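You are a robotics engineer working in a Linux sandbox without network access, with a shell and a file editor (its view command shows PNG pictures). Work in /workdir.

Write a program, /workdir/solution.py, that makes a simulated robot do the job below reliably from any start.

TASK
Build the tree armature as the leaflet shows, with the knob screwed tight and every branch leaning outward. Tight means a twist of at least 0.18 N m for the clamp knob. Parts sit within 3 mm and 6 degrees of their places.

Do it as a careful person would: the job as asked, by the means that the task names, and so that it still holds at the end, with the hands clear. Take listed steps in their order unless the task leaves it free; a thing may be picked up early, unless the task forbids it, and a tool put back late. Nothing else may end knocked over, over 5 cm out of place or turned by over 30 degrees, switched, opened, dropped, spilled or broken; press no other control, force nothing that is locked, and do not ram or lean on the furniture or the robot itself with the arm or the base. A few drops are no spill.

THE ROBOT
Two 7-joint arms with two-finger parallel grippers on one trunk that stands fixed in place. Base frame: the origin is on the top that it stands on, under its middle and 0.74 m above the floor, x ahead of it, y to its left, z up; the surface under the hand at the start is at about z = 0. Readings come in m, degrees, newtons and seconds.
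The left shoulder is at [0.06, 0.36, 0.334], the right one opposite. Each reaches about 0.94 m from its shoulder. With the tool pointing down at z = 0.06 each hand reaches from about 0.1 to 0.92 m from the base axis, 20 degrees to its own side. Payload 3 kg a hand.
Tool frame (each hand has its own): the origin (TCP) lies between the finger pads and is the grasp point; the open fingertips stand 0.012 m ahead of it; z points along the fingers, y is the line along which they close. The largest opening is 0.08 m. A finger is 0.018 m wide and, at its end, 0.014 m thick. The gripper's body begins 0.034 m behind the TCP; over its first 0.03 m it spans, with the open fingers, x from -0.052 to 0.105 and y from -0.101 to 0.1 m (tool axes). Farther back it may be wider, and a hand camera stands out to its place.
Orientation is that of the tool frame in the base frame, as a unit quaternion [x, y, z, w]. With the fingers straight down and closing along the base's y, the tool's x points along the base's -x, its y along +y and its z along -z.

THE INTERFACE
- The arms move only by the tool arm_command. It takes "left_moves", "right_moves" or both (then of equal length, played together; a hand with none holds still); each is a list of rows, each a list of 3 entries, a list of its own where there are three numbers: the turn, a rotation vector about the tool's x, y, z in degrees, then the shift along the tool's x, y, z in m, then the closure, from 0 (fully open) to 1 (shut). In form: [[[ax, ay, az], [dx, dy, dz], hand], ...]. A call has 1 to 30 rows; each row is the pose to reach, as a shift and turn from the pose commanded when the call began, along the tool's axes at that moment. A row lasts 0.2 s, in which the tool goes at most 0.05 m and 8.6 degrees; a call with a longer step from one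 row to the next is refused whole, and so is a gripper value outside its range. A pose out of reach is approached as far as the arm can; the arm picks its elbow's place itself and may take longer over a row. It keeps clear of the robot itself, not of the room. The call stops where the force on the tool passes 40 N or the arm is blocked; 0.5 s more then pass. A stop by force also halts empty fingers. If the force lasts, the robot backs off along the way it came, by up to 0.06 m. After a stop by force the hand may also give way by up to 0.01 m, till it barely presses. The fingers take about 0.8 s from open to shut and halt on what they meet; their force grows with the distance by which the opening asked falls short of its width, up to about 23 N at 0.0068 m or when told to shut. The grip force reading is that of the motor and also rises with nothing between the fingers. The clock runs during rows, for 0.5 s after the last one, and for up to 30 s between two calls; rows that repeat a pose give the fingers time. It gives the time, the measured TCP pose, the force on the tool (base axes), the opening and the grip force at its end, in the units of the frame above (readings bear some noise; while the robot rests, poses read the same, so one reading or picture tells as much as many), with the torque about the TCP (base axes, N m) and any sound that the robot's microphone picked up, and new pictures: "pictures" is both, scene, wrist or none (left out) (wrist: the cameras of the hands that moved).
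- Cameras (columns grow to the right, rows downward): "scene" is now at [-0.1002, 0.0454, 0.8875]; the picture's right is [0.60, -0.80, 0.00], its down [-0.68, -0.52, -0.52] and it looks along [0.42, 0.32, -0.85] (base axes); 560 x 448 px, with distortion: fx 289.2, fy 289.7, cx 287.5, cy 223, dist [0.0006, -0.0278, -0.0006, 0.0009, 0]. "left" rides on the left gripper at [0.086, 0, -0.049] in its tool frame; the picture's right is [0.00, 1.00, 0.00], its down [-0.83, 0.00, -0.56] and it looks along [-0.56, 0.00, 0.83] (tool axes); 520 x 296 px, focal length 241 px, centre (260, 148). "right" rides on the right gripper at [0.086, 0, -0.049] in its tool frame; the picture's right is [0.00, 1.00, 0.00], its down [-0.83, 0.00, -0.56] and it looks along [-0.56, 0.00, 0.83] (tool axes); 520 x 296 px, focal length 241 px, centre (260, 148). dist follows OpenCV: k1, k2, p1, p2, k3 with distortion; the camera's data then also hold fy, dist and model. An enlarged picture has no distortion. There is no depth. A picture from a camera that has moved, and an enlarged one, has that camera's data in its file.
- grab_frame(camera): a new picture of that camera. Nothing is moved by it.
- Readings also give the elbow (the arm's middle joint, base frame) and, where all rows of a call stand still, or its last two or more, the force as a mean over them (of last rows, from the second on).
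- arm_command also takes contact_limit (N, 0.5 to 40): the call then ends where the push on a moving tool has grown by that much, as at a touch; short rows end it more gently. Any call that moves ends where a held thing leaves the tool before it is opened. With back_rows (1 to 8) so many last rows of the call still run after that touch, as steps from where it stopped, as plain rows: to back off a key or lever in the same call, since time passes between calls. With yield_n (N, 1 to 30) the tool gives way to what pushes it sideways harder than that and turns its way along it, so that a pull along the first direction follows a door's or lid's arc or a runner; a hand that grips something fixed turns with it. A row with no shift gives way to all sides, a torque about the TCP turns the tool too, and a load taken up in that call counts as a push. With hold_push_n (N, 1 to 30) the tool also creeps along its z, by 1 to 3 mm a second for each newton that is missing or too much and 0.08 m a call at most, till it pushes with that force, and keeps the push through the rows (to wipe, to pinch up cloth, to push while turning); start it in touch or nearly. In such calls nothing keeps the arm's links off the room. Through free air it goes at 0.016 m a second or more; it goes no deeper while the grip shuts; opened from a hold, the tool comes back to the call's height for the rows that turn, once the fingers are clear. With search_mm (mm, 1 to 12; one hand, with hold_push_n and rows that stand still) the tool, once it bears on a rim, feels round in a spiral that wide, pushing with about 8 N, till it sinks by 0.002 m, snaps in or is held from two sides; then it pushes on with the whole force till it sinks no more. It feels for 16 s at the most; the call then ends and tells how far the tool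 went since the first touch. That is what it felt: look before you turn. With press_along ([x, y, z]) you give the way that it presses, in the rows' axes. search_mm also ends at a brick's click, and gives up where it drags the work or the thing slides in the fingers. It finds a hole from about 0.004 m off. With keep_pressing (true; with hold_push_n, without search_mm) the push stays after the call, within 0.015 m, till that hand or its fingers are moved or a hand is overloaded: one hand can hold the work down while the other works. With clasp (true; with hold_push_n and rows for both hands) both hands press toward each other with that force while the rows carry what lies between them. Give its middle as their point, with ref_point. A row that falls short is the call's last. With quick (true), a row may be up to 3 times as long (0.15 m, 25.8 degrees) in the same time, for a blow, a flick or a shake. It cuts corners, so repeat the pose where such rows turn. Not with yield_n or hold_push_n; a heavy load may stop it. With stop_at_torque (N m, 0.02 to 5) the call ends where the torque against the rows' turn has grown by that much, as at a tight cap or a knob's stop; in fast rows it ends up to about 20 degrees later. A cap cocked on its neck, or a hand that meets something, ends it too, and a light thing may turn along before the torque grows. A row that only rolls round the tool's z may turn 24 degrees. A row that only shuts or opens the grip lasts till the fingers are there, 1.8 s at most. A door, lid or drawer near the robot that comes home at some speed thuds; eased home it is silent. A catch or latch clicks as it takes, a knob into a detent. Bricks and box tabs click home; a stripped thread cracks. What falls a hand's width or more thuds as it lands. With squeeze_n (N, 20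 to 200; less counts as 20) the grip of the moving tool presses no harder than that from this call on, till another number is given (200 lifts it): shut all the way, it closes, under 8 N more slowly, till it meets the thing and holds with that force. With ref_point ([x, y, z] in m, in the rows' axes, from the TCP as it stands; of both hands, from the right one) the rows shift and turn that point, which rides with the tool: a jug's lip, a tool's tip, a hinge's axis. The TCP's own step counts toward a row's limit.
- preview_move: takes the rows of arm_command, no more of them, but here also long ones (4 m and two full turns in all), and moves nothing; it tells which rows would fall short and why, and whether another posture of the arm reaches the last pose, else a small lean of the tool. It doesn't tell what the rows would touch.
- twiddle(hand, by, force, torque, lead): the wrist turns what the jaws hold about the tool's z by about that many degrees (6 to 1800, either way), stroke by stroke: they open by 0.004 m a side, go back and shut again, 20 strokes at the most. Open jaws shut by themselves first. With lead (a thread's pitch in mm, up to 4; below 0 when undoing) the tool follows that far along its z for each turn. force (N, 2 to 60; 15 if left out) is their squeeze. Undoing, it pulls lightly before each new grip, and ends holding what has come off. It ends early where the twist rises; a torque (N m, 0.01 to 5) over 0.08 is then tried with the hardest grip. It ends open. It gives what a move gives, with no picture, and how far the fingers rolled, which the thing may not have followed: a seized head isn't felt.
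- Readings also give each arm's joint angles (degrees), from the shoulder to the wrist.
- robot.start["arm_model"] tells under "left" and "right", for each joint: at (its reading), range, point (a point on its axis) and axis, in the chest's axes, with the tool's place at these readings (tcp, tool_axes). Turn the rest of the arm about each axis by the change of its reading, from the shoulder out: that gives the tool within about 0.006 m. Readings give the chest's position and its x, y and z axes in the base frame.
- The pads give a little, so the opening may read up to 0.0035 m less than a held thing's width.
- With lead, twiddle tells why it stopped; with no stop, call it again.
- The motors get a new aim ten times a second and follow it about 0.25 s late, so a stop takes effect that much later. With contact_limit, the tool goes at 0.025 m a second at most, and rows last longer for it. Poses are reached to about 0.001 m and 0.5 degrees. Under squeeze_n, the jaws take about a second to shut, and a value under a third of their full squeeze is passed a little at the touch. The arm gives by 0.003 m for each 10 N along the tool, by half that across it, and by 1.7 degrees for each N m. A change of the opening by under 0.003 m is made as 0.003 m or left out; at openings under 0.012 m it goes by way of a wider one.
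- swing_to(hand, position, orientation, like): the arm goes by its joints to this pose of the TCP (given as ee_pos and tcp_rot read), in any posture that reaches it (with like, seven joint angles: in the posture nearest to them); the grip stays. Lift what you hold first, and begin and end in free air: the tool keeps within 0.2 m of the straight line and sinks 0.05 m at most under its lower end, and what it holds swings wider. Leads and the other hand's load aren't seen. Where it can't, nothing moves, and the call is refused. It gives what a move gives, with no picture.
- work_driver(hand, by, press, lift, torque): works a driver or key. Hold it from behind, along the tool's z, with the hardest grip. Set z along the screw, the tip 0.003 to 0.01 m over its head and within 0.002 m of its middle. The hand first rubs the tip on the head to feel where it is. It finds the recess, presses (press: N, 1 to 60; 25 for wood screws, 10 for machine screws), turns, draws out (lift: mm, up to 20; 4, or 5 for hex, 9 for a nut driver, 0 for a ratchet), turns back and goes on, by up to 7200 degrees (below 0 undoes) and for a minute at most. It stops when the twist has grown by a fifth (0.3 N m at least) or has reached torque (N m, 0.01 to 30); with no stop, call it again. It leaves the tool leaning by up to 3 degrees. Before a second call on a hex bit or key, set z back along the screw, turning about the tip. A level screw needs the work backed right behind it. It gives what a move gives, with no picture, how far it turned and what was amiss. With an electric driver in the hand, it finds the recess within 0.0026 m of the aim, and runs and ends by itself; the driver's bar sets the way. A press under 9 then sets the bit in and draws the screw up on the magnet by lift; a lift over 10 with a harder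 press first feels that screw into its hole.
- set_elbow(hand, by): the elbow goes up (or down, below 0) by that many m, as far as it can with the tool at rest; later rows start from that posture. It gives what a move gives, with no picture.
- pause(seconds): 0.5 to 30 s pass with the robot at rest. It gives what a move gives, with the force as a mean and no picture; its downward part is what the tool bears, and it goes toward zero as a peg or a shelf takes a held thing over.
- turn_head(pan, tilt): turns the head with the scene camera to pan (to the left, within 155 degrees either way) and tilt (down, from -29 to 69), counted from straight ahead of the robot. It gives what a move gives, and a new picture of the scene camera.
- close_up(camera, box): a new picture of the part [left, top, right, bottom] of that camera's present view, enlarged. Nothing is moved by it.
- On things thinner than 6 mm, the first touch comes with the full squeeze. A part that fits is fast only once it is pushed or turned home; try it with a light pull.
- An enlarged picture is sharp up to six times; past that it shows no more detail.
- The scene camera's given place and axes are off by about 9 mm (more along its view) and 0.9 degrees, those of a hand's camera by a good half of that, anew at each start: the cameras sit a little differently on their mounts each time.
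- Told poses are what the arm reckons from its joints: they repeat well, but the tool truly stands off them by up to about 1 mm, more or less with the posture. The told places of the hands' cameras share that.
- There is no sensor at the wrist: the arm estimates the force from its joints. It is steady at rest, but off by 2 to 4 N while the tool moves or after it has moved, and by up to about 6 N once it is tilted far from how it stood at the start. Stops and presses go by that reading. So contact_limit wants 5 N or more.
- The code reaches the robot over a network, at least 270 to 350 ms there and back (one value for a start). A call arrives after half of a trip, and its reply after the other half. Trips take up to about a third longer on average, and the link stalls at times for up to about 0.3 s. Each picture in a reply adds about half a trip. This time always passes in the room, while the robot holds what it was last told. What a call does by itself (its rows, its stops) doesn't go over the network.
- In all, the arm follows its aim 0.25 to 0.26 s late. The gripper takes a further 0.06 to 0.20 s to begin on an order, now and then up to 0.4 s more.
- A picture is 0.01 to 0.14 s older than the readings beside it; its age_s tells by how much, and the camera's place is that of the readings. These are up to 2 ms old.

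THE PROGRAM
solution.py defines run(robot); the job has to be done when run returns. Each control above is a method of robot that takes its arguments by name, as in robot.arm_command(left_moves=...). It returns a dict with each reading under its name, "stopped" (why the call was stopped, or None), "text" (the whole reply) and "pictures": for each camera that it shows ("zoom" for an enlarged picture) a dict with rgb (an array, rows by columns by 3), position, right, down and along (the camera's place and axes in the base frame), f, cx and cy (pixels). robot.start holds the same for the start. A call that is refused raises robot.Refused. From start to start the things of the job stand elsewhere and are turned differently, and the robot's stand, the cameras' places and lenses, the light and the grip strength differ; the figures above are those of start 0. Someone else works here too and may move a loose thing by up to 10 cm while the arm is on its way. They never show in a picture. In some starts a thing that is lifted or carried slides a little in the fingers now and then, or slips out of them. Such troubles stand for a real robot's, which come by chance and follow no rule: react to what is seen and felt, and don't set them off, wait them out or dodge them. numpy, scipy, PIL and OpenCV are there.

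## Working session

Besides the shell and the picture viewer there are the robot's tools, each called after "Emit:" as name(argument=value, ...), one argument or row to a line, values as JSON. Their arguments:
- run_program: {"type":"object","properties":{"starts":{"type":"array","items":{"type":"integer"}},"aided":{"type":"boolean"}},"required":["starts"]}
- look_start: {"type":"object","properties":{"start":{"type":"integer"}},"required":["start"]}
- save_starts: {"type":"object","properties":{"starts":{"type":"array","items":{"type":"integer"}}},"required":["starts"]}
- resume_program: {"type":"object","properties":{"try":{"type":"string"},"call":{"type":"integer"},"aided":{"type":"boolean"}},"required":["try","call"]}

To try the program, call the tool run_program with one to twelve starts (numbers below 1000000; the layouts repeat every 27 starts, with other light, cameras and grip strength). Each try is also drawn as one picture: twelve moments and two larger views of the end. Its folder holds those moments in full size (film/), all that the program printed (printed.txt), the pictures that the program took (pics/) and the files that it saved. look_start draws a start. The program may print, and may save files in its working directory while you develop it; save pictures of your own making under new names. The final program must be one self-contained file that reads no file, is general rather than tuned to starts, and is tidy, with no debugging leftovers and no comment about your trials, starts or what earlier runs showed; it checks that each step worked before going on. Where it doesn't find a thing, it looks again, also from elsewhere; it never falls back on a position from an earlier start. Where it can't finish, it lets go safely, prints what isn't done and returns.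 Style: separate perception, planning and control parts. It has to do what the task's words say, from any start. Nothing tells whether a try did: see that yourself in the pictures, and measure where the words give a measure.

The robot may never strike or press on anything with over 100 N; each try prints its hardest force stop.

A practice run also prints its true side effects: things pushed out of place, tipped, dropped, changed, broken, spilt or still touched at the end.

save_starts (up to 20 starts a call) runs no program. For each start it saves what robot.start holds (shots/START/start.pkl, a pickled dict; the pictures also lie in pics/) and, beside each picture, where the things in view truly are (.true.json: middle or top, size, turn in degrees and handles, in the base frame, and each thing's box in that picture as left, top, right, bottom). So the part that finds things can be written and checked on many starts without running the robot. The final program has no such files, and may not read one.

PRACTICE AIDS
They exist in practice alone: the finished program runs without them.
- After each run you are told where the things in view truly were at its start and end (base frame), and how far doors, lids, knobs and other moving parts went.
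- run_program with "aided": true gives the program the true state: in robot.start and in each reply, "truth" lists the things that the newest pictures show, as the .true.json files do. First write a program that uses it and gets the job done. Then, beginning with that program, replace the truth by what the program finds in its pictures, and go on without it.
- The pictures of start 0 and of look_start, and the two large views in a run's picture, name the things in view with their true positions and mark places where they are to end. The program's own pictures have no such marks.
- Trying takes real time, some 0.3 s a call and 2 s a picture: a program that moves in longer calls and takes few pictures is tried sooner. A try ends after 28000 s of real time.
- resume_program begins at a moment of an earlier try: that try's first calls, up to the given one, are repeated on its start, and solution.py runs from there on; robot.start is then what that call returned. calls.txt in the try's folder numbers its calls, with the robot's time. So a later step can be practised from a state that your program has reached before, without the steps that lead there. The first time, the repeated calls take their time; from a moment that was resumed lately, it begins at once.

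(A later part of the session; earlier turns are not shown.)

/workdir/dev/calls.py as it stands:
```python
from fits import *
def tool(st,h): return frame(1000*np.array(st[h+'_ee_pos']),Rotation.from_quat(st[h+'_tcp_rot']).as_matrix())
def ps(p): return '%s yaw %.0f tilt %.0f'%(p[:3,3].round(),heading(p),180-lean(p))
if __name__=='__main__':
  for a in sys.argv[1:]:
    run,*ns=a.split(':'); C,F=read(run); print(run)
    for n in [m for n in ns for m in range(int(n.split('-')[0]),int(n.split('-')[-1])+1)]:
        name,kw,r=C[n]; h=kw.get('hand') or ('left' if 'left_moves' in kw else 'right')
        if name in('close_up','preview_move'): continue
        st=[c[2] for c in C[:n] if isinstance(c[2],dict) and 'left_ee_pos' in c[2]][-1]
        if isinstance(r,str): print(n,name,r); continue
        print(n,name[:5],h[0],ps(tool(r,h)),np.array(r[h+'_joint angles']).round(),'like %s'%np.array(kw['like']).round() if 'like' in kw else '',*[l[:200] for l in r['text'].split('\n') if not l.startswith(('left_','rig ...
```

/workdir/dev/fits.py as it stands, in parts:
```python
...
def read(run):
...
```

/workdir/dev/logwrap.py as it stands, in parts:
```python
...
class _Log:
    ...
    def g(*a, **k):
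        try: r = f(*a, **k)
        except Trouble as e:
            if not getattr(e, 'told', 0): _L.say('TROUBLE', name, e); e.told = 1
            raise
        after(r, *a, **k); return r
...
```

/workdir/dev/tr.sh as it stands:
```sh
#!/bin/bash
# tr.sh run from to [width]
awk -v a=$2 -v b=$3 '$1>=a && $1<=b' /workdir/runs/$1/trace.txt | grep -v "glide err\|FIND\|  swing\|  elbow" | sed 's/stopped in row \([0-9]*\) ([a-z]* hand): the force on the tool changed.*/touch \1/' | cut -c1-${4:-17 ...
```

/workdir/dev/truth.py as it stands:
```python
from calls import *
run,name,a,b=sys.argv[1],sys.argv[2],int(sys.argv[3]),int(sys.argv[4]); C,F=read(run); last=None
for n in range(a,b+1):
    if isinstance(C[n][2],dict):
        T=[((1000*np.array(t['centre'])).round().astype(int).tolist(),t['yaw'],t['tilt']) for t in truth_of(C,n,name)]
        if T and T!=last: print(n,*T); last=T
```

Emit:
run_program(
  starts=[189,190,191,192,193,194,195,196],
  aided=true,
)

```text
start 189: the program ran to its end; ended at 1594 s after 669 calls; force stops 0; side effects: none; picture: runs/026_start189/film.png
truly, at the start (base frame, m): armature board middle [0.313, 0.389, 0.023], turned -90.0 degrees; square post middle [0.364, 0.521, 0.082], turned -95.0 degrees; large cork ring middle [0.201, 0.196, 0.008], turned -107.0 degrees; medium cork ring middle [0.162, 0.081, 0.008], turned -74.0 degrees; small cork ring middle [0.184, 0.271, 0.008], turned -107.0 degrees; four-way hub middle [0.377, 0.213, 0.01], turned -87.0 degrees; two-way hub middle [0.496, 0.115, 0.01], turned -101.0 degrees; long branch middle [0.417, 0.753, 0.055], turned -5.0 degrees; long branch middle [0.413, 0.716, 0.055], turned -5.0 degrees; long branch middle [0.41, 0.678, 0.055], turned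 -5.0 degrees; long branch middle [0.406, 0.64, 0.055], turned -5.0 degrees; short branch middle [0.386, 0.604, 0.043], turned -5.0 degrees; short branch middle [0.382, 0.566, 0.043], turned -5.0 degrees; clamp knob middle [0.288, 0.635, 0.01], turned -171.0 degrees; armature leaflet middle [0.582, 0.438, 0.133], turned -94.0 degrees; branch holder middle [0.384, 0.636, 0.011], turned -95.0 degrees
truly, at the end (base frame, m): armature board middle [0.371, 0.129, 0.023], turned -91.0 degrees; large cork ring middle [0.371, 0.129, 0.057], turned -91.0 degrees; medium cork ring middle [0.371, 0.129, 0.073], turned -2.0 degrees; small cork ring middle [0.371, 0.129, 0.089], turned -2.0 degrees; four-way hub middle [0.371, 0.129, 0.107], turned -2.0 degrees; spacer middle [0.371, 0.129, 0.132], turned 179.0 degrees; two-way hub middle [0.371, 0.129, 0.157], turned -91.0 degrees; long branch middle [0.445, 0.127, 0.15], turned -2.0 degrees; long branch middle [0.369, 0.055, 0.15], turned -92.0 degrees; long branch middle [0.373, 0.203, 0.15], turned 88.0 degrees; long branch middle [0.297, 0.131, 0.15], turned 178.0 degrees; short branch middle [0.372, 0.169, 0.188], turned 89.0 degrees; short branch middle [0.37, 0.089, 0.188], turned -91.0 degrees; clamp knob middle [0.371, 0.129, 0.177], turned -64.0 degrees; tall log middle [0.41, -0.305, 0.06], turned 180.0 degrees; medium log middle [0.395, -0.225, 0.042], turned -140.0 degrees
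Trying again: the knob has slipped out of the left hand
Trying again: the knob has slipped out of the left hand
Trying again: the knob has slipped out of the left hand
Trying again: the knob is out of reach
Trying again: the long branch has slipped out of the left hand
The armature is built.
clock 1594 wall 2696 calls 669

start 190: the program ran to its end; ended at 1283 s after 583 calls; force stops 0; side effects: none; picture: runs/026_start190/film.png
truly, at the start (base frame, m): armature board middle [0.281, 0.265, 0.023], turned -100.0 degrees; square post middle [0.448, 0.416, 0.082], turned -73.0 degrees; large cork ring middle [0.179, 0.075, 0.008], turned -107.0 degrees; medium cork ring middle [0.175, -0.077, 0.008], turned -82.0 degrees; small cork ring middle [0.29, 0.092, 0.008], turned -84.0 degrees; four-way hub middle [0.427, 0.092, 0.01], turned -89.0 degrees; two-way hub middle [0.376, -0.057, 0.01], turned -115.0 degrees; long branch middle [0.408, 0.651, 0.055], turned 17.0 degrees; long branch middle [0.419, 0.615, 0.055], turned 17.0 degrees; long branch middle [0.431, 0.578, 0.055], turned 17.0 degrees; long branch middle [0.442, 0.542, 0.055], turned 17.0 degrees; short branch middle [0.437, 0.501, 0.043], turned 17.0 degrees; short branch middle [0.448, 0.464, 0.043], turned 17.0 degrees; branch holder middle [0.422, 0.53, 0.011], turned -73.0 degrees; armature leaflet middle [0.624, 0.27, 0.133], turned -90.0 degrees; short log middle [0.38, -0.245, 0.025], turned -100.0 degrees
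truly, at the end (base frame, m): armature board middle [0.411, 0.254, 0.023], turned -100.0 degrees; square post middle [0.411, 0.254, 0.102], turned 79.0 degrees; large cork ring middle [0.411, 0.254, 0.057], turned 169.0 degrees; medium cork ring middle [0.411, 0.254, 0.073], turned 169.0 degrees; small cork ring middle [0.411, 0.254, 0.089], turned -11.0 degrees; four-way hub middle [0.411, 0.254, 0.107], turned -101.0 degrees; spacer middle [0.411, 0.254, 0.132], turned -101.0 degrees; two-way hub middle [0.411, 0.254, 0.157], turned 79.0 degrees; long branch middle [0.483, 0.24, 0.15], turned -11.0 degrees; long branch middle [0.338, 0.267, 0.15], turned 169.0 degrees; long branch middle [0.425, 0.326, 0.15], turned 79.0 degrees; long branch middle [0.396, 0.181, 0.15], turned -101.0 degrees; short branch middle [0.418, 0.293, 0.188], turned 79.0 degrees; short branch middle [0.403, 0.215, 0.188], turned -101.0 degrees; clamp knob middle [0.411, 0.254, 0.177], turned -178.0 degrees; tall log middle [0.41, -0.405, 0.06], turned 180.0 degrees
Trying again: the knob has slipped out of the left hand
Trying again: the knob has slipped out of the left hand
Trying again: the knob has slipped out of the left hand
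Trying again: the long branch has slipped out of the left hand
The armature is built.
clock 1283 wall 1976 calls 583

start 191: the program ran to its end; ended at 861 s after 421 calls; force stops 0; side effects: none; picture: runs/026_start191/film.png
truly, at the start (base frame, m): armature board middle [0.306, 0.286, 0.023], turned -85.0 degrees; square post middle [0.452, 0.382, 0.082], turned -88.0 degrees; large cork ring middle [0.148, 0.093, 0.008], turned -85.0 degrees; medium cork ring middle [0.311, -0.074, 0.008], turned -92.0 degrees; small cork ring middle [0.222, 0.123, 0.008], turned -78.0 degrees; four-way hub middle [0.394, 0.095, 0.01], turned -93.0 degrees; spacer middle [0.277, 0.44, 0.015], turned -92.0 degrees; two-way hub middle [0.508, -0.028, 0.01], turned -90.0 degrees; long branch middle [0.476, 0.619, 0.055], turned 2.0 degrees; long branch middle [0.477, 0.581, 0.055], turned 2.0 degrees; long branch middle [0.478, 0.543, 0.055], turned 2.0 degrees; long branch middle [0.479, 0.505, 0.055], turned 2.0 degrees; short branch middle [0.464, 0.467, 0.043], turned 2.0 degrees; short branch middle [0.465, 0.429, 0.043], turned 2.0 degrees; branch holder middle [0.458, 0.499, 0.011], turned -88.0 degrees; armature leaflet middle [0.626, 0.274, 0.133], turned -90.0 degrees
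truly, at the end (base frame, m): armature board middle [0.413, 0.184, 0.023], turned -86.0 degrees; square post middle [0.413, 0.184, 0.102], turned 94.0 degrees; large cork ring middle [0.412, 0.184, 0.057], turned -176.0 degrees; medium cork ring middle [0.412, 0.184, 0.073], turned 4.0 degrees; small cork ring middle [0.412, 0.184, 0.089], turned 4.0 degrees; four-way hub middle [0.412, 0.184, 0.107], turned -86.0 degrees; spacer middle [0.412, 0.184, 0.132], turned -176.0 degrees; two-way hub middle [0.413, 0.184, 0.157], turned -85.0 degrees; long branch middle [0.476, 0.619, 0.055], turned 1.0 degrees; long branch middle [0.477, 0.581, 0.055], turned 1.0 degrees; long branch middle [0.478, 0.543, 0.055], turned 1.0 degrees; long branch middle [0.479, 0.505, 0.055], turned 1.0 degrees; short branch middle [0.463, 0.467, 0.043], turned 1.0 degrees; short branch middle [0.464, 0.429, 0.043], turned 1.0 degrees; clamp knob middle [0.518, 0.261, 0.015], turned 74.0 degrees; tall log middle [0.41, -0.405, 0.06], turned 180.0 degrees
Trying again: the left hand did not get through: stopped in row 5 (left hand): the arm was blocked (hand on something outside); the commanded pose is now the measured one
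Trying again: the knob has slipped out of the left hand
Trying again: the knob is out of reach
Trying again: the fingers did not get round the board
Trying again: the left hand did not get through: out of reach
Trying again: the right hand did not get through: out of reach
Giving up: the fingers did not get round the knob
Not done: fit the knob, fit the long branch, fit the long branch, fit the long branch, fit the long branch, fit the short branch, fit the short branch, tighten the knob
clock 861 wall 1307 calls 421

start 192: the program ran to its end; ended at 3689 s after 1452 calls; force stops 0; side effects: none; picture: runs/026_start192/film.png
truly, at the start (base frame, m): armature board middle [0.304, 0.268, 0.023], turned -86.0 degrees; square post middle [0.393, 0.457, 0.082], turned -87.0 degrees; large cork ring middle [0.203, 0.069, 0.008], turned -97.0 degrees; medium cork ring middle [0.168, -0.02, 0.008], turned -77.0 degrees; small cork ring middle [0.276, 0.07, 0.008], turned -73.0 degrees; four-way hub middle [0.378, 0.077, 0.01], turned -94.0 degrees; spacer middle [0.327, 0.394, 0.015], turned -96.0 degrees; two-way hub middle [0.503, 0.005, 0.01], turned -81.0 degrees; long branch middle [0.411, 0.695, 0.055], turned 3.0 degrees; long branch middle [0.413, 0.657, 0.055], turned 3.0 degrees; long branch middle [0.415, 0.619, 0.055], turned 3.0 degrees; long branch middle [0.417, 0.581, 0.055], turned 3.0 degrees; short branch middle [0.402, 0.542, 0.043], turned 3.0 degrees; short branch middle [0.404, 0.504, 0.043], turned 3.0 degrees; clamp knob middle [0.292, 0.5, 0.01], turned -146.0 degrees; armature leaflet middle [0.593, 0.291, 0.133], turned -82.0 degrees
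truly, at the end (base frame, m): armature board middle [0.409, -0.099, 0.023], turned -86.0 degrees; square post middle [0.408, -0.099, 0.102], turned -176.0 degrees; large cork ring middle [0.409, -0.099, 0.057], turned -178.0 degrees; medium cork ring middle [0.409, -0.098, 0.073], turned -88.0 degrees; small cork ring middle [0.409, -0.098, 0.089], turned -87.0 degrees; four-way hub middle [0.409, -0.098, 0.107], turned -87.0 degrees; spacer middle [0.409, -0.098, 0.132], turned -177.0 degrees; two-way hub middle [0.409, -0.098, 0.157], turned -86.0 degrees; long branch middle [0.482, -0.095, 0.15], turned 3.0 degrees; long branch middle [0.404, -0.025, 0.15], turned 93.0 degrees; long branch middle [0.413, -0.172, 0.15], turned -87.0 degrees; long branch middle [0.335, -0.102, 0.15], turned -177.0 degrees; short branch middle [0.497, 0.23, 0.017], turned 85.0 degrees; short branch middle [0.406, -0.058, 0.188], turned 94.0 degrees; clamp knob middle [0.408, -0.098, 0.177], turned 18.0 degrees; tall log middle [0.41, -0.405, 0.06], turned 180.0 degrees
Trying again: the knob has slipped out of the left hand
Trying again: the knob has slipped out of the left hand
Trying again: the knob has slipped out of the left hand
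Trying again: the short branch has slipped out of the left hand
Trying again: the short branch is out of reach
Trying again: the short branch is out of reach
Trying again: the short branch is out of reach
Trying again: the left hand did not get through: out of reach
Trying again: the short branch is out of reach
Leaving a branch for now: the short branch is out of reach
Trying again: the short branch is out of reach
Trying again: the short branch is out of reach
Trying again: the short branch is out of reach
Trying again: the short branch is out of reach
Trying again: the short branch is out of reach
Trying again: the fingers did not get round the short branch
Leaving a branch for now: the short branch is out of reach
Trying again: the short branch is out of reach
Trying again: the grip missed the short branch
Trying again: the short branch is out of reach
Trying again: the short branch is out of reach
Trying again: the short branch is out of reach
Trying again: the grip missed the short branch
Leaving a branch for now: the short branch is out of reach
Trying again: the short branch is out of reach
Trying again: the short branch is out of reach
Trying again: the fingers did not get round the board
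Trying again: the fingers did not get round the board
Trying again: the fingers did not get round the board
Trying again: the short branch is out of reach
Leaving a branch for now: the short branch is out of reach
Trying again: the short branch is out of reach
Leaving a branch for now: not found: short branch
Trying again: the short branch is out of reach
Leaving a branch for now: not found: short branch
Trying again: not found: short branch
Leaving a branch for now: not found: short branch
Trying again: not found: short branch
Leaving a branch for now: not found: short branch
Not done: fit the short branch, fit the short branch
clock 3688 wall 5380 calls 1452

start 193: the program ran to its end; ended at 1404 s after 562 calls; force stops 0; side effects: none; picture: runs/026_start193/film.png
truly, at the start (base frame, m): armature board middle [0.364, 0.255, 0.023], turned -81.0 degrees; square post middle [0.393, 0.455, 0.082], turned -101.0 degrees; large cork ring middle [0.184, 0.103, 0.008], turned -103.0 degrees; medium cork ring middle [0.213, -0.056, 0.008], turned -112.0 degrees; small cork ring middle [0.143, 0.231, 0.008], turned -119.0 degrees; four-way hub middle [0.402, 0.084, 0.01], turned -95.0 degrees; spacer middle [0.37, 0.389, 0.015], turned -53.0 degrees; two-way hub middle [0.492, -0.047, 0.01], turned -101.0 degrees; long branch middle [0.468, 0.681, 0.055], turned -11.0 degrees; long branch middle [0.461, 0.644, 0.055], turned -11.0 degrees; long branch middle [0.454, 0.607, 0.055], turned -11.0 degrees; long branch middle [0.446, 0.569, 0.055], turned -11.0 degrees; short branch middle [0.423, 0.535, 0.043], turned -11.0 degrees; short branch middle [0.415, 0.498, 0.043], turned -11.0 degrees; armature leaflet middle [0.607, 0.239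, 0.133], turned -92.0 degrees; branch holder middle [0.424, 0.568, 0.011], turned -101.0 degrees
truly, at the end (base frame, m): armature board middle [0.297, 0.044, 0.023], turned -78.0 degrees; square post middle [0.298, 0.044, 0.102], turned -78.0 degrees; large cork ring middle [0.297, 0.043, 0.057], turned -78.0 degrees; medium cork ring middle [0.297, 0.043, 0.073], turned -78.0 degrees; small cork ring middle [0.298, 0.044, 0.089], turned -78.0 degrees; four-way hub middle [0.298, 0.044, 0.107], turned -168.0 degrees; spacer middle [0.493, 0.096, 0.017], turned 172.0 degrees; two-way hub middle [0.399, 0.32, 0.01], turned -10.0 degrees; long branch middle [0.468, 0.681, 0.055], turned -11.0 degrees; long branch middle [0.461, 0.644, 0.055], turned -11.0 degrees; long branch middle [0.453, 0.606, 0.055], turned -11.0 degrees; long branch middle [0.446, 0.569, 0.055], turned -11.0 degrees; short branch middle [0.422, 0.535, 0.043], turned -11.0 degrees; short branch middle [0.415, 0.498, 0.043], turned -11.0 degrees; clamp knob middle [0.218, 0.384, 0.01], turned -148.0 degrees; tall log middle [0.41, -0.405, 0.06], turned 180.0 degrees
Trying again: the grip missed the small ring
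Trying again: the spacer has slipped out of the left hand
Trying again: the spacer is out of reach
Trying again: the spacer is out of reach
Trying again: the spacer is out of reach
Trying again: the spacer is out of reach
Trying again: the spacer is out of reach
Giving up: the spacer is out of reach
Not done: fit the two-way hub, fit the spacer, fit the knob, fit the long branch, fit the long branch, fit the long branch, fit the long branch, fit the short branch, fit the short branch, tighten the knob
clock 1404 wall 2029 calls 562

start 194: the program ran to its end; ended at 1974 s after 972 calls; force stops 0; side effects: none; picture: runs/026_start194/film.png
truly, at the start (base frame, m): armature board middle [0.355, 0.363, 0.023], turned -81.0 degrees; square post middle [0.378, 0.528, 0.082], turned -102.0 degrees; large cork ring middle [0.293, 0.146, 0.008], turned -81.0 degrees; medium cork ring middle [0.236, 0.058, 0.008], turned -125.0 degrees; small cork ring middle [0.302, 0.223, 0.008], turned -107.0 degrees; four-way hub middle [0.398, 0.192, 0.01], turned -94.0 degrees; spacer middle [0.217, 0.53, 0.015], turned -90.0 degrees; two-way hub middle [0.371, 0.057, 0.01], turned -90.0 degrees; long branch middle [0.456, 0.753, 0.055], turned -12.0 degrees; long branch middle [0.448, 0.716, 0.055], turned -12.0 degrees; long branch middle [0.44, 0.678, 0.055], turned -12.0 degrees; long branch middle [0.433, 0.641, 0.055], turned -12.0 degrees; short branch middle [0.408, 0.607, 0.043], turned -12.0 degrees; clamp knob middle [0.306, 0.61, 0.01], turned 155.0 degrees; armature leaflet middle [0.614, 0.341, 0.133], turned -89.0 degrees; short log middle [0.38, -0.145, 0.025], turned -100.0 degrees
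truly, at the end (base frame, m): armature board middle [0.403, 0.203, 0.023], turned -81.0 degrees; square post middle [0.404, 0.204, 0.102], turned -172.0 degrees; large cork ring middle [0.404, 0.204, 0.057], turned -82.0 degrees; medium cork ring middle [0.404, 0.203, 0.073], turned -82.0 degrees; four-way hub middle [0.403, 0.203, 0.107], turned -82.0 degrees; spacer middle [0.511, 0.183, 0.027], turned 51.0 degrees; two-way hub middle [0.5, 0.02, 0.01], turned -90.0 degrees; long branch middle [0.456, 0.753, 0.055], turned -12.0 degrees; long branch middle [0.448, 0.716, 0.055], turned -12.0 degrees; long branch middle [0.44, 0.678, 0.055], turned -12.0 degrees; long branch middle [0.432, 0.641, 0.055], turned -12.0 degrees; short branch middle [0.408, 0.607, 0.043], turned -12.0 degrees; short branch middle [0.4, 0.57, 0.043], turned -12.0 degrees; clamp knob middle [0.306, 0.61, 0.01], turned 155.0 degrees; tall log middle [0.41, -0.305, 0.06], turned 180.0 degrees; medium log middle [0.395, -0.225, 0.042], turned -140.0 degrees
Trying again: the grip missed the large ring
Trying again: the spacer has slipped out of the left hand
Trying again: the spacer is not seen clearly
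Trying again: the spacer is not seen clearly
Trying again: the spacer is not seen clearly
Trying again: the spacer is not seen clearly
Trying again: the spacer is not seen clearly
Giving up: the spacer is not seen clearly
Not done: fit the two-way hub, fit the spacer, fit the knob, fit the long branch, fit the long branch, fit the long branch, fit the long branch, fit the short branch, fit the short branch, tighten the knob
clock 1974 wall 2424 calls 972

start 195: the program ran to its end; ended at 1491 s after 642 calls; force stops 0; side effects: none; picture: runs/026_start195/film.png
truly, at the start (base frame, m): armature board middle [0.355, 0.277, 0.023], turned -102.0 degrees; square post middle [0.375, 0.455, 0.082], turned -109.0 degrees; large cork ring middle [0.178, 0.027, 0.008], turned -100.0 degrees; medium cork ring middle [0.276, -0.022, 0.008], turned -57.0 degrees; small cork ring middle [0.235, 0.096, 0.008], turned -93.0 degrees; four-way hub middle [0.438, 0.096, 0.01], turned -78.0 degrees; spacer middle [0.296, 0.44, 0.015], turned -102.0 degrees; two-way hub middle [0.401, -0.05, 0.01], turned -112.0 degrees; long branch middle [0.479, 0.669, 0.055], turned -19.0 degrees; long branch middle [0.467, 0.633, 0.055], turned -19.0 degrees; long branch middle [0.455, 0.597, 0.055], turned -19.0 degrees; long branch middle [0.443, 0.561, 0.055], turned -19.0 degrees; short branch middle [0.415, 0.53, 0.043], turned -19.0 degrees; short branch middle [0.403, 0.494, 0.043], turned -19.0 degrees; clamp knob middle [0.297, 0.543, 0.01], turned -149.0 degrees; branch holder middle [0.42, 0.562, 0.011], turned -109.0 degrees
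truly, at the end (base frame, m): armature board middle [0.382, 0.138, 0.023], turned -103.0 degrees; square post middle [0.382, 0.138, 0.102], turned 168.0 degrees; large cork ring middle [0.381, 0.138, 0.057], turned -102.0 degrees; medium cork ring middle [0.382, 0.138, 0.073], turned 169.0 degrees; small cork ring middle [0.522, 0.175, 0.02], turned -90.0 degrees; four-way hub middle [0.554, 0.013, 0.01], turned -112.0 degrees; spacer middle [0.296, 0.44, 0.015], turned -102.0 degrees; two-way hub middle [0.299, 0.659, 0.01], turned 68.0 degrees; long branch middle [0.479, 0.669, 0.055], turned -19.0 degrees; long branch middle [0.467, 0.633, 0.055], turned -19.0 degrees; long branch middle [0.455, 0.597, 0.055], turned -19.0 degrees; long branch middle [0.443, 0.561, 0.055], turned -19.0 degrees; short branch middle [0.415, 0.53, 0.043], turned -19.0 degrees; short branch middle [0.402, 0.494, 0.043], turned -19.0 degrees; clamp knob middle [0.297, 0.543, 0.01], turned -149.0 degrees; tall log middle [0.41, -0.405, 0.06], turned 180.0 degrees
Trying again: the four-way hub has slipped out of the right hand
Trying again: the small ring has slipped out of the left hand
Trying again: not found: small ring
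Trying again: the small ring is out of reach
Trying again: the small ring is out of reach
Trying again: the small ring is out of reach
Trying again: the small ring is out of reach
Giving up: the small ring is out of reach
Not done: fit the small ring, fit the four-way hub, fit the two-way hub, fit the spacer, fit the knob, fit the long branch, fit the long branch, fit the long branch, fit the long branch, fit the short branch, fit the short branch, tighten the knob
clock 1490 wall 1961 calls 642

start 196: the program ran to its end; ended at 3644 s after 1495 calls; force stops 0; side effects: none; picture: runs/026_start196/film.png
truly, at the start (base frame, m): armature board middle [0.293, 0.274, 0.023], turned -84.0 degrees; square post middle [0.457, 0.387, 0.082], turned -88.0 degrees; large cork ring middle [0.182, 0.051, 0.008], turned -114.0 degrees; medium cork ring middle [0.332, 0.026, 0.008], turned -86.0 degrees; small cork ring middle [0.23, 0.133, 0.008], turned -120.0 degrees; four-way hub middle [0.442, 0.096, 0.01], turned -79.0 degrees; spacer middle [0.268, 0.397, 0.015], turned -77.0 degrees; two-way hub middle [0.414, -0.062, 0.01], turned -103.0 degrees; long branch middle [0.48, 0.624, 0.055], turned 2.0 degrees; long branch middle [0.481, 0.586, 0.055], turned 2.0 degrees; long branch middle [0.482, 0.548, 0.055], turned 2.0 degrees; long branch middle [0.484, 0.51, 0.055], turned 2.0 degrees; short branch middle [0.468, 0.472, 0.043], turned 2.0 degrees; short branch middle [0.469, 0.434, 0.043], turned 2.0 degrees; branch holder middle [0.462, 0.504, 0.011], turned -88.0 degrees; armature leaflet middle [0.62, 0.272, 0.133], turned -89.0 degrees
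truly, at the end (base frame, m): armature board middle [0.344, 0.079, 0.023], turned -84.0 degrees; square post middle [0.346, 0.079, 0.102], turned 6.0 degrees; large cork ring middle [0.345, 0.079, 0.057], turned -174.0 degrees; medium cork ring middle [0.345, 0.079, 0.073], turned -175.0 degrees; small cork ring middle [0.346, 0.079, 0.089], turned -84.0 degrees; four-way hub middle [0.346, 0.079, 0.107], turned 7.0 degrees; spacer middle [0.347, 0.079, 0.132], turned -82.0 degrees; two-way hub middle [0.348, 0.079, 0.157], turned -82.0 degrees; long branch middle [0.421, 0.088, 0.148], turned 7.0 degrees; long branch middle [0.337, 0.152, 0.15], turned 97.0 degrees; long branch middle [0.358, 0.006, 0.15], turned -83.0 degrees; long branch middle [0.519, 0.227, 0.005], turned -32.0 degrees; short branch middle [0.343, 0.119, 0.188], turned 98.0 degrees; short branch middle [0.354, 0.041, 0.188], turned -82.0 degrees; clamp knob middle [0.348, 0.079, 0.177], turned 88.0 degrees; tall log middle [0.41, -0.405, 0.06], turned 180.0 degrees
Trying again: the fingers did not get round the four-way hub
Trying again: the knob has slipped out of the left hand
Trying again: the knob has slipped out of the left hand
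Trying again: the knob has slipped out of the left hand
Trying again: the long branch has slipped out of the left hand
Trying again: the long branch is out of reach
Trying again: the fingers did not get round the long branch
Trying again: the long branch is out of reach
Trying again: the long branch is out of reach
Trying again: the long branch is out of reach
Leaving a branch for now: the fingers did not get round the long branch
Trying again: the long branch is out of reach
Trying again: the fingers did not get round the long branch
Trying again: the long branch is out of reach
Trying again: the long branch is out of reach
Trying again: the long branch is out of reach
Trying again: the long branch is out of reach
Leaving a branch for now: the long branch is out of reach
Trying again: the long branch is out of reach
Trying again: the fingers did not get round the long branch
Trying again: the long branch is out of reach
Trying again: the long branch is out of reach
Trying again: the long branch is out of reach
Trying again: the fingers did not get round the long branch
Leaving a branch for now: the long branch is out of reach
Trying again: the long branch is out of reach
Trying again: the long branch is out of reach
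Trying again: the long branch is out of reach
Trying again: the fingers did not get round the long branch
Trying again: the long branch is out of reach
Trying again: the fingers did not get round the long branch
Leaving a branch for now: the long branch is out of reach
Trying again: the long branch is out of reach
Trying again: the long branch is out of reach
Trying again: the long branch is out of reach
Trying again: the long branch is out of reach
Trying again: the long branch is out of reach
Trying again: the long branch is out of reach
Leaving a branch for now: not found: long branch
Trying again: not found: long branch
Leaving a branch for now: not found: long branch
Not done: fit the long branch
clock 3644 wall 4926 calls 1495
```

```bash
cd /workdir/dev; for r in 189 190 192 196; do echo == $r; grep -h "knob" ../runs/026_start$r/trace.txt | grep "RECOVER.*lean\|REACH\|MADE\|SET DOWN\|TROUBLE" | cut -c1-100; done; echo; grep -n "STOPPED\|TROUBLE" ../runs/026_start191/trace.txt | cut -c1-200
```

```text
== 189
259 515s REACH knob left tilt 15 yaw -163 cost 0.2 [-44.4  18.3  -4.9 152.6 -16.9  22.8 -16. ]
265 527s TROUBLE order the knob has slipped out of the left hand
281 552s RECOVER knob 3 [237.6 760.3   9.5] lean 1 ['0.94/34 [349. 216.  35.]', '0.84/236 [238. 760.
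289 595s REACH knob left tilt 0 yaw -112 cost 0.3 [-64.3  23.6  -1.2 146.6   2.8   9.8   0. ]
295 607s TROUBLE order the knob has slipped out of the left hand
311 633s RECOVER knob 3 [229.7 761.6  10. ] lean 0 ['0.93/230 [230. 762.   8.]', '0.93/228 [230. 762
319 675s REACH knob left tilt 0 yaw -120 cost 0.3 [-66.7  23.5  -0.2 146.9   1.3   9.5  -8.4]
325 686s TROUBLE order the knob has slipped out of the left hand
341 712s RECOVER knob 3 [189.3 790.4   8.4] lean 177 ['0.77/234 [189. 790.   3.]', '0.75/230 [189. 7
361 815s REACH knob left tilt 52 yaw 121 cost 5.6 [ -64.3   27.4    1.9  142.3 -113.    48.2  -12.8]
376 844s SET DOWN knob False
376 844s MADE ROOM knob
391 869s RECOVER knob 3 [183.  719.4  11.6] lean 82 ['0.91/22 [-18. 369.   0.]', '0.81/284 [183. 719
391 869s TROUBLE make_room the knob is out of reach
416 958s RECOVER knob 5 [182.7 720.   15.6] lean 91 ['0.78/393 [183. 720.  16.]', '0.74/389 [183. 72
424 998s REACH knob left tilt 15 yaw 104 cost 2.4 [ -87.5   23.1    7.3  146.6 -110.2    9.2  -47.6]
453 1049s REACH knob right tilt 0 yaw -180 cost 0.0 [ 56.8  15.6   0.8 120.1  -0.4  44.2  57.7]
== 190
242 464s REACH knob left tilt 52 yaw -152 cost 6.4 [-18.4  19.1  -8.  164.7   3.9  48.5  -3.6]
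248 475s TROUBLE order the knob has slipped out of the left hand
264 501s RECOVER knob 3 [338.8 517.9  10. ] lean 0 ['1.00/44 [710. 532.  50.]', '0.96/230 [339. 518.
272 543s REACH knob left tilt 15 yaw -160 cost 1.3 [-28.7  15.6  -0.9 158.1  -6.5  21.   -3.4]
278 554s TROUBLE order the knob has slipped out of the left hand
294 580s RECOVER knob 3 [278.7 595.6  15.4] lean 65 ['0.93/265 [279. 596.  15.]', '0.92/265 [279. 59
302 621s REACH knob left tilt 10 yaw 120 cost 3.0 [ -39.7   17.3    1.1  158.2   71.5   10.5 -169.9]
308 632s TROUBLE order the knob has slipped out of the left hand
324 658s RECOVER knob 3 [320.9 545.7  13.6] lean 67 ['0.96/48 [553. 478.   1.]', '0.91/43 [560. 477.
332 696s REACH knob left tilt 18 yaw -118 cost 0.8 [-33.9  16.6  -1.7 156.6  38.   23.3  -9.7]
361 748s REACH knob right tilt 2 yaw -39 cost 0.0 [ 61.2  36.7  -0.8  85.8  -1.4  58.4 -79.2]
== 192
266 498s REACH knob left tilt 30 yaw -168 cost 0.1 [-29.4  15.6   0.8 157.2 -13.8  37.1  -2.9]
272 510s TROUBLE order the knob has slipped out of the left hand
288 534s RECOVER knob 3 [334.6 524.8   8.6] lean 2 ['0.97/229 [335. 525.   8.]', '0.96/230 [335. 525
296 574s REACH knob left tilt 0 yaw -176 cost 5.5 [-32.1  16.6  -3.  166.1 -16.   -2.7 -15.1]
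302 585s TROUBLE order the knob has slipped out of the left hand
318 610s RECOVER knob 3 [335.2 524.7   8.4] lean 2 ['0.96/229 [335. 525.   8.]', '0.96/229 [335. 525
326 650s REACH knob left tilt 0 yaw 173 cost 5.3 [-31.8  16.6  -2.8 166.  -14.6  -2.5 -26.8]
332 661s TROUBLE order the knob has slipped out of the left hand
348 686s RECOVER knob 3 [335.7 524.5   8.5] lean 5 ['0.93/225 [337. 524.   9.]', '0.93/228 [336. 525
356 724s REACH knob left tilt 0 yaw -176 cost 5.5 [-27.6  16.8   3.6 165.4  26.6  -2.4 -46.9]
380 764s REACH knob left tilt 1 yaw 5 cost 0.0 [  36.5  -13.4   -7.5  157.5   -4.3   34.8 -142.4]
== 196
289 567s REACH knob left tilt 30 yaw -137 cost 1.0 [-30.3  12.7  -3.8 164.2   9.6  33.3  -0.4]
295 579s TROUBLE order the knob has slipped out of the left hand
311 604s RECOVER knob 3 [327.4 536.1  10. ] lean 0 ['0.93/230 [327. 536.  10.]', '0.92/229 [327. 536
319 649s REACH knob left tilt 15 yaw -156 cost 0.1 [-31.4  15.6  -1.7 158.3  -5.3  21.   -4.1]
325 660s TROUBLE order the knob has slipped out of the left hand
341 685s RECOVER knob 3 [327.1 536.1  10. ] lean 0 ['0.90/230 [327. 536.  10.]', '0.89/230 [327. 536
349 733s REACH knob left tilt 15 yaw -152 cost 0.1 [-29.9  15.6  -2.9 158.1  -0.7  21.4  -4.1]
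355 745s TROUBLE order the knob has slipped out of the left hand
371 770s RECOVER knob 3 [332.6 533.7  10. ] lean 0 ['0.93/230 [333. 534.   7.]', '0.92/230 [333. 534
379 813s REACH knob left tilt 15 yaw -142 cost 0.1 [-30.   15.9  -1.9 157.6   6.1  21.7   0.4]
403 850s REACH knob left tilt 2 yaw 125 cost 0.0 [ 25.6 -13.4  -1.6 156.8  -2.8  38.3 -28.4]

121:264 500s STOPPED arm_command stopped in row 5 (left hand): the arm was blocked (hand on something outside); the commanded pose is now the measured one
123:264 500s TROUBLE glide the left hand did not get through: stopped in row 5 (left hand): the arm was blocked (hand on something outside); the commanded pose is now the measured one
129:277 517s TROUBLE order the knob has slipped out of the left hand
137:302 567s TROUBLE make_room the knob is out of reach
168:375 763s TROUBLE reach the fingers did not get round the board
177:393 802s TROUBLE glide the left hand did not get through: out of reach
181:405 829s TROUBLE glide the right hand did not get through: out of reach
188:414 850s TROUBLE reach the fingers did not get round the knob
```

```bash
cd /workdir/dev; ./tr.sh 026_start191 250 421 175 | grep -v "fit  board\|fit  post"; python calls.py 026_start191:259-266 | cut -c1-220; python truth.py 026_start191 knob 255 420
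```

```text
250 463s   fit  two-way hub 0.85/224 [-0.1 -0.2 -0.  -0.6  0.   0. ] at [411.8 185.4 146.8] 
250 463s MOUNTED two-way hub wall 698
256 478s   fit  knob 0.88/52 [ 1.3 -0.7 -0.3 -0.   0.   0. ] at [159.9 482.4  -0.3] 
258 488s   feel err [-0.1 -0.2 -0.3 -0.  -0.1  0. ] at [160.2 482.6  21.3] F [-0.9  0.9  0.5] w 48.3 
258 488s REACH knob left tilt 52 yaw -112 cost 0.6 [-62.4  20.    3.9 160.6   8.   51.2   1.5]
259 490s   grip True at [160.2 482.6  21.3] F [-0.8  0.9  0.5] w 28.5 32.5
264 500s STOPPED arm_command stopped in row 5 (left hand): the arm was blocked (hand on something outside); the commanded pose is now the measured one
264 500s SOUND the left wrist leant on something, up to 118 N
264 500s TROUBLE glide the left hand did not get through: stopped in row 5 (left hand): the arm was blocked (hand on something outside); the commanded pose is now the measured
265 502s SOUND the left wrist leant on something, up to 11 N
265 502s   no direct swing left [ 23.5  27.5  -3.3  82.6  -4.3 122.1  -7.3] [ 41.4  13.9  -3.9 103.2 -15.2 112.7 -19. ] [23.1  8.1  0.   0.   0.   0.   0.   0.   0.   0. ]
266 504s SOUND the left wrist leant on something, up to 10 N
274 512s INJECTED DROP ('knob', 'gap') [536.  181.9 315.1]
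275 514s SOUND heard: thud
277 517s TROUBLE order the knob has slipped out of the left hand
297 545s RECOVER knob 3 False ['0.80/89 [416. 192. 133.]', '0.78/81 [416. 189. 134.]', '0.74/53 [409. 188. 121.]', '0.63/132 [444. 156.  19.]'] 26s
302 567s RECOVER knob 4 [517.  261.6  13.2] lean 90 ['0.79/92 [17. 41. -3.]', '0.78/100 [ 401. -206.   43.]', '0.73/394 [517. 262.  13.]', '0.71/337 [516. 262.  11.]'] 38s
302 567s TROUBLE make_room the knob is out of reach
317 615s RECOVER knob 3 False ['1.00/44 [469. 219. -83.]', '0.70/294 [517. 262.  13.]', '0.70/294 [517. 262.  13.]', '0.69/294 [517. 262.  13.]'] 39s
322 637s RECOVER knob 4 [517.4 261.8  12.5] lean 91 ['0.86/14 [ 400. -235.   58.]', '0.75/77 [ 402. -203.   44.]', '0.72/394 [517. 262.  12.]', '0.72/394 [517. 262.  12.]'] 29
334 684s   feel err [ 0.2  0.1  0.2  0.2  0.  -0.1] at [411.5 185.3 164.6] F [-0.4  0.   0. ] w 44.1 
334 684s REACH board left tilt 0 yaw 93 cost 0.1 [ 24.3  -8.2   2.3 157.2   0.7  31.1 -60.6]
335 686s   grip True at [411.5 185.3 164.6] F [-0.3  0.   0.1] w 25.2 32.2
336 689s   feel err [80.4  7.1 -9.6 -0.4  1.  -0.4] at [413.7 135.8 174.4] F [-1.1  2.9  4.5] w 25.5 touch 12
352 721s   feel err [ 0.2  0.6 -0.1  0.2 -0.   0.1] at [410.7 183.6 164.8] F [-1.4 -0.2  0.2] w 44.4 
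352 721s REACH board left tilt 0 yaw 93 cost 0.1 [ 28.4  -8.2  -1.8 157.2  -0.4  31.2 -59.7]
353 722s   grip True at [410.7 183.6 164.9] F [-1.3 -0.3  0.3] w 25.5 32.4
354 726s   feel err [80.1  7.7 -9.8 -0.4  0.8 -0.2] at [413.1 133.8 174.5] F [-1.5  3.3  4.6] w 25.5 touch 13
375 763s   feel err [ -0.1   0.2 -13.3  -0.    0.2   0.1] at [413.3 184.2 178.9] F [-0.3 -0.3  1. ] w 44.4 touch 16
375 763s TROUBLE reach the fingers did not get round the board
389 790s   feel err [ 0.   0.5  0.1  0.2 -0.  -0.2] at [411.5 183.8 165.8] F [-0.3 -0.1  1.8] w 44.4 
389 790s REACH board left tilt 0 yaw 93 cost 0.1 [ 29.1  -8.3  -2.6 157.   -0.6  31.4 -59.6]
390 792s   grip True at [411.5 183.8 165.8] F [-0.4  0.   1.9] w 25.5 32.3
391 798s   feel err [-0.3  2.7 -5.1 -0.3  0.4 -0.1] at [413.7  53.6 171. ] F [ 4.2  1.8 11. ] w 26.1 
393 802s TROUBLE glide the left hand did not get through: out of reach
404 821s   fit  knob 0.85/98 [ 0.  -0.6 -0.4 -0.  -0.2 -0. ] at [527.4 258.5  14.4] 
404 821s   verified knob True [517.8 261.4  14.4] lean 90
405 829s TROUBLE glide the right hand did not get through: out of reach
412 840s   fit  knob 0.89/98 [ 0.2 -1.2 -0.1 -0.  -0.1 -0. ] at [526.9 258.2  13.9] 
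412 840s   verified knob True [517.3 261.   13.9] lean 90
414 850s   feel err [ 56.7  -1.2 -60.2  -0.9  -1.5  -1.7] at [515.6 262.8  98.5] F [ 0.5 -0.4  2.4] w 43.2 touch 3
414 850s TROUBLE reach the fingers did not get round the knob
026_start191
259 arm_c l [160. 483.  21.] yaw -112 tilt 52 [-62.  20.   4. 161.   8.  51.   2.] 
260 arm_c l [160. 482. 101.] yaw -112 tilt 52 [-62.   1.   3. 165.   8.  66.   3.] 
261 arm_c l [262. 608. 327.] yaw -112 tilt 52 [-59.  -5.   2. 127.   9. 109.  10.] 
262 swing l [462. 160. 326.] yaw 153 tilt 52 [ 28.  18.  -1.  97.   0. 118.  -1.] like [ 29.  18.  -3.  97.   0. 118.  -1.]
264 arm_c l [533. 200. 327.] yaw 153 tilt 52 [ 24.  28.  -3.  83.  -4. 122.  -7.]  the left wrist leant on something, up to 118 N stopped in row 5 (left hand): the arm was blocked (hand on something outside); the command
265 arm_c l [533. 200. 327.] yaw 153 tilt 52 [ 24.  28.  -3.  83.  -4. 122.  -7.]  the left wrist leant on something, up to 11 N
266 swing l [490. 219. 429.] yaw 153 tilt 43 [ 23.  10.  -3.  91.  -4. 122.  -8.] like [ 24.  10.  -3.  91.  -4. 122.  -7.] the left wrist leant on something, up to 10 N
256 ([160, 483, 10], -156.0, 0)
259 ([160, 483, 10], -157.0, 0)
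260 ([160, 483, 90], -157.0, 0)
261 ([262, 608, 316], -157.0, 0)
262 ([462, 160, 315], 109.0, 1)
264 ([533, 200, 316], 109.0, 1)
266 ([492, 218, 418], 109.0, 9)
267 ([496, 198, 390], 104.0, 7)
268 ([494, 181, 360], 99.0, 4)
269 ([487, 166, 330], 94.0, 1)
270 ([470, 157, 344], 89.0, 3)
271 ([456, 148, 342], 84.0, 3)
272 ([443, 139, 315], 79.0, 1)
274 ([536, 181, 315], 79.0, 1)
275 ([519, 262, 15], 74.0, 90)
276 ([518, 261, 15], 74.0, 90)
```

```bash
cd /workdir/dev; cat > slips2.py <<'E'
from calls import *
import re
for run in sorted(glob.glob('/workdir/runs/01[89]_*')+glob.glob('/workdir/runs/02*_start*')):
    if not os.path.exists(run+'/trace.txt'): continue
    L=open(run+'/trace.txt').read().split('\n'); g=None
    for i,l in enumerate(L):
        m=re.match(r'(\d+) (\d+)s   grip True at (\[.*?\])',l)
        if m: g=m
        m=re.match(r'(\d+) (\d+)s TROUBLE \w+ the (.*) has slipped out of the (\w+)',l)
        if m and g and not any('INJECTED' in x for x in L[max(0,i-5):i]):
            calls=open(run+'/calls.txt').read().split('\n')
            print(os.path.basename(run)[:3],os.path.basename(run)[9:],m[3],'calls after grip',int(m[1])-int(g[1]),'%ds'%(int(m[2])-int(g[2])),g[3])
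E
python slips2.py
```

```text
022 81 long branch calls after grip 1 2s [460.7 751.9  15.7]
022 82 large ring calls after grip 1 2s [178.   74.7  20.2]
022 82 two-way hub calls after grip 3 6s [374.8 -57.1  17.7]
022 83 long branch calls after grip 1 1s [499.4 581.1  87.6]
022 83 short branch calls after grip 1 2s [461.7 465.2  61.3]
022 83 short branch calls after grip 1 2s [462.1 426.6  63.5]
022 85 long branch calls after grip 1 1s [258.4 630.2  21.2]
022 85 long branch calls after grip 1 2s [361.6 329.4  16.3]
022 85 long branch calls after grip 15 22s [390.3 346.1  15.4]
022 87 large ring calls after grip 55 86s [390.1 314.3  30.1]
022 90 post calls after grip 5 10s [229.3 612.7  14.6]
022 90 long branch calls after grip 2 4s [419.6  73.5  15.9]
022 90 long branch calls after grip 1 1s [458.1 551.6  89.4]
022 91 long branch calls after grip 11 18s [258.2 670.5  16.3]
023 112 four-way hub calls after grip 1 2s [277.7 619.3  19.9]
023 112 two-way hub calls after grip 1 1s [492.4 -47.1  17.8]
023 112 two-way hub calls after grip 2 4s [500.4 -43.8  17.7]
023 118 short branch calls after grip 1 2s [377.4 463.1  63.9]
023 118 short branch calls after grip 1 1s [377.  464.   63.4]
024 139 four-way hub calls after grip 2 5s [401.2  84.1  19.5]
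024 139 four-way hub calls after grip 6 14s [400.8  76.6  19.2]
024 139 spacer calls after grip 109 148s [313.5 478.2  13.5]
024 141 four-way hub calls after grip 1 2s [364.3 103.4  17.7]
024 141 four-way hub calls after grip 3 6s [364.2 102.5  17.2]
024 141 medium ring calls after grip 3 7s [276.2 -22.   17.1]
024 143 post calls after grip 3 7s [376.3 409.8 147.6]
024 147 post calls after grip 3 6s [435.1 522.3 128.3]
024 147 post calls after grip 1 1s [359.2 340.   13.9]
024 147 long branch calls after grip 1 1s [447.7 689.6  90. ]
024 147 long branch calls after grip 1 1s [456.4 652.1  88.5]
025 162 four-way hub calls after grip 1 2s [377.1 213.8  20.3]
025 169 two-way hub calls after grip 2 4s [414.6 -62.8  18. ]
026 195 four-way hub calls after grip 3 7s [437.6  95.9  17.7]
```

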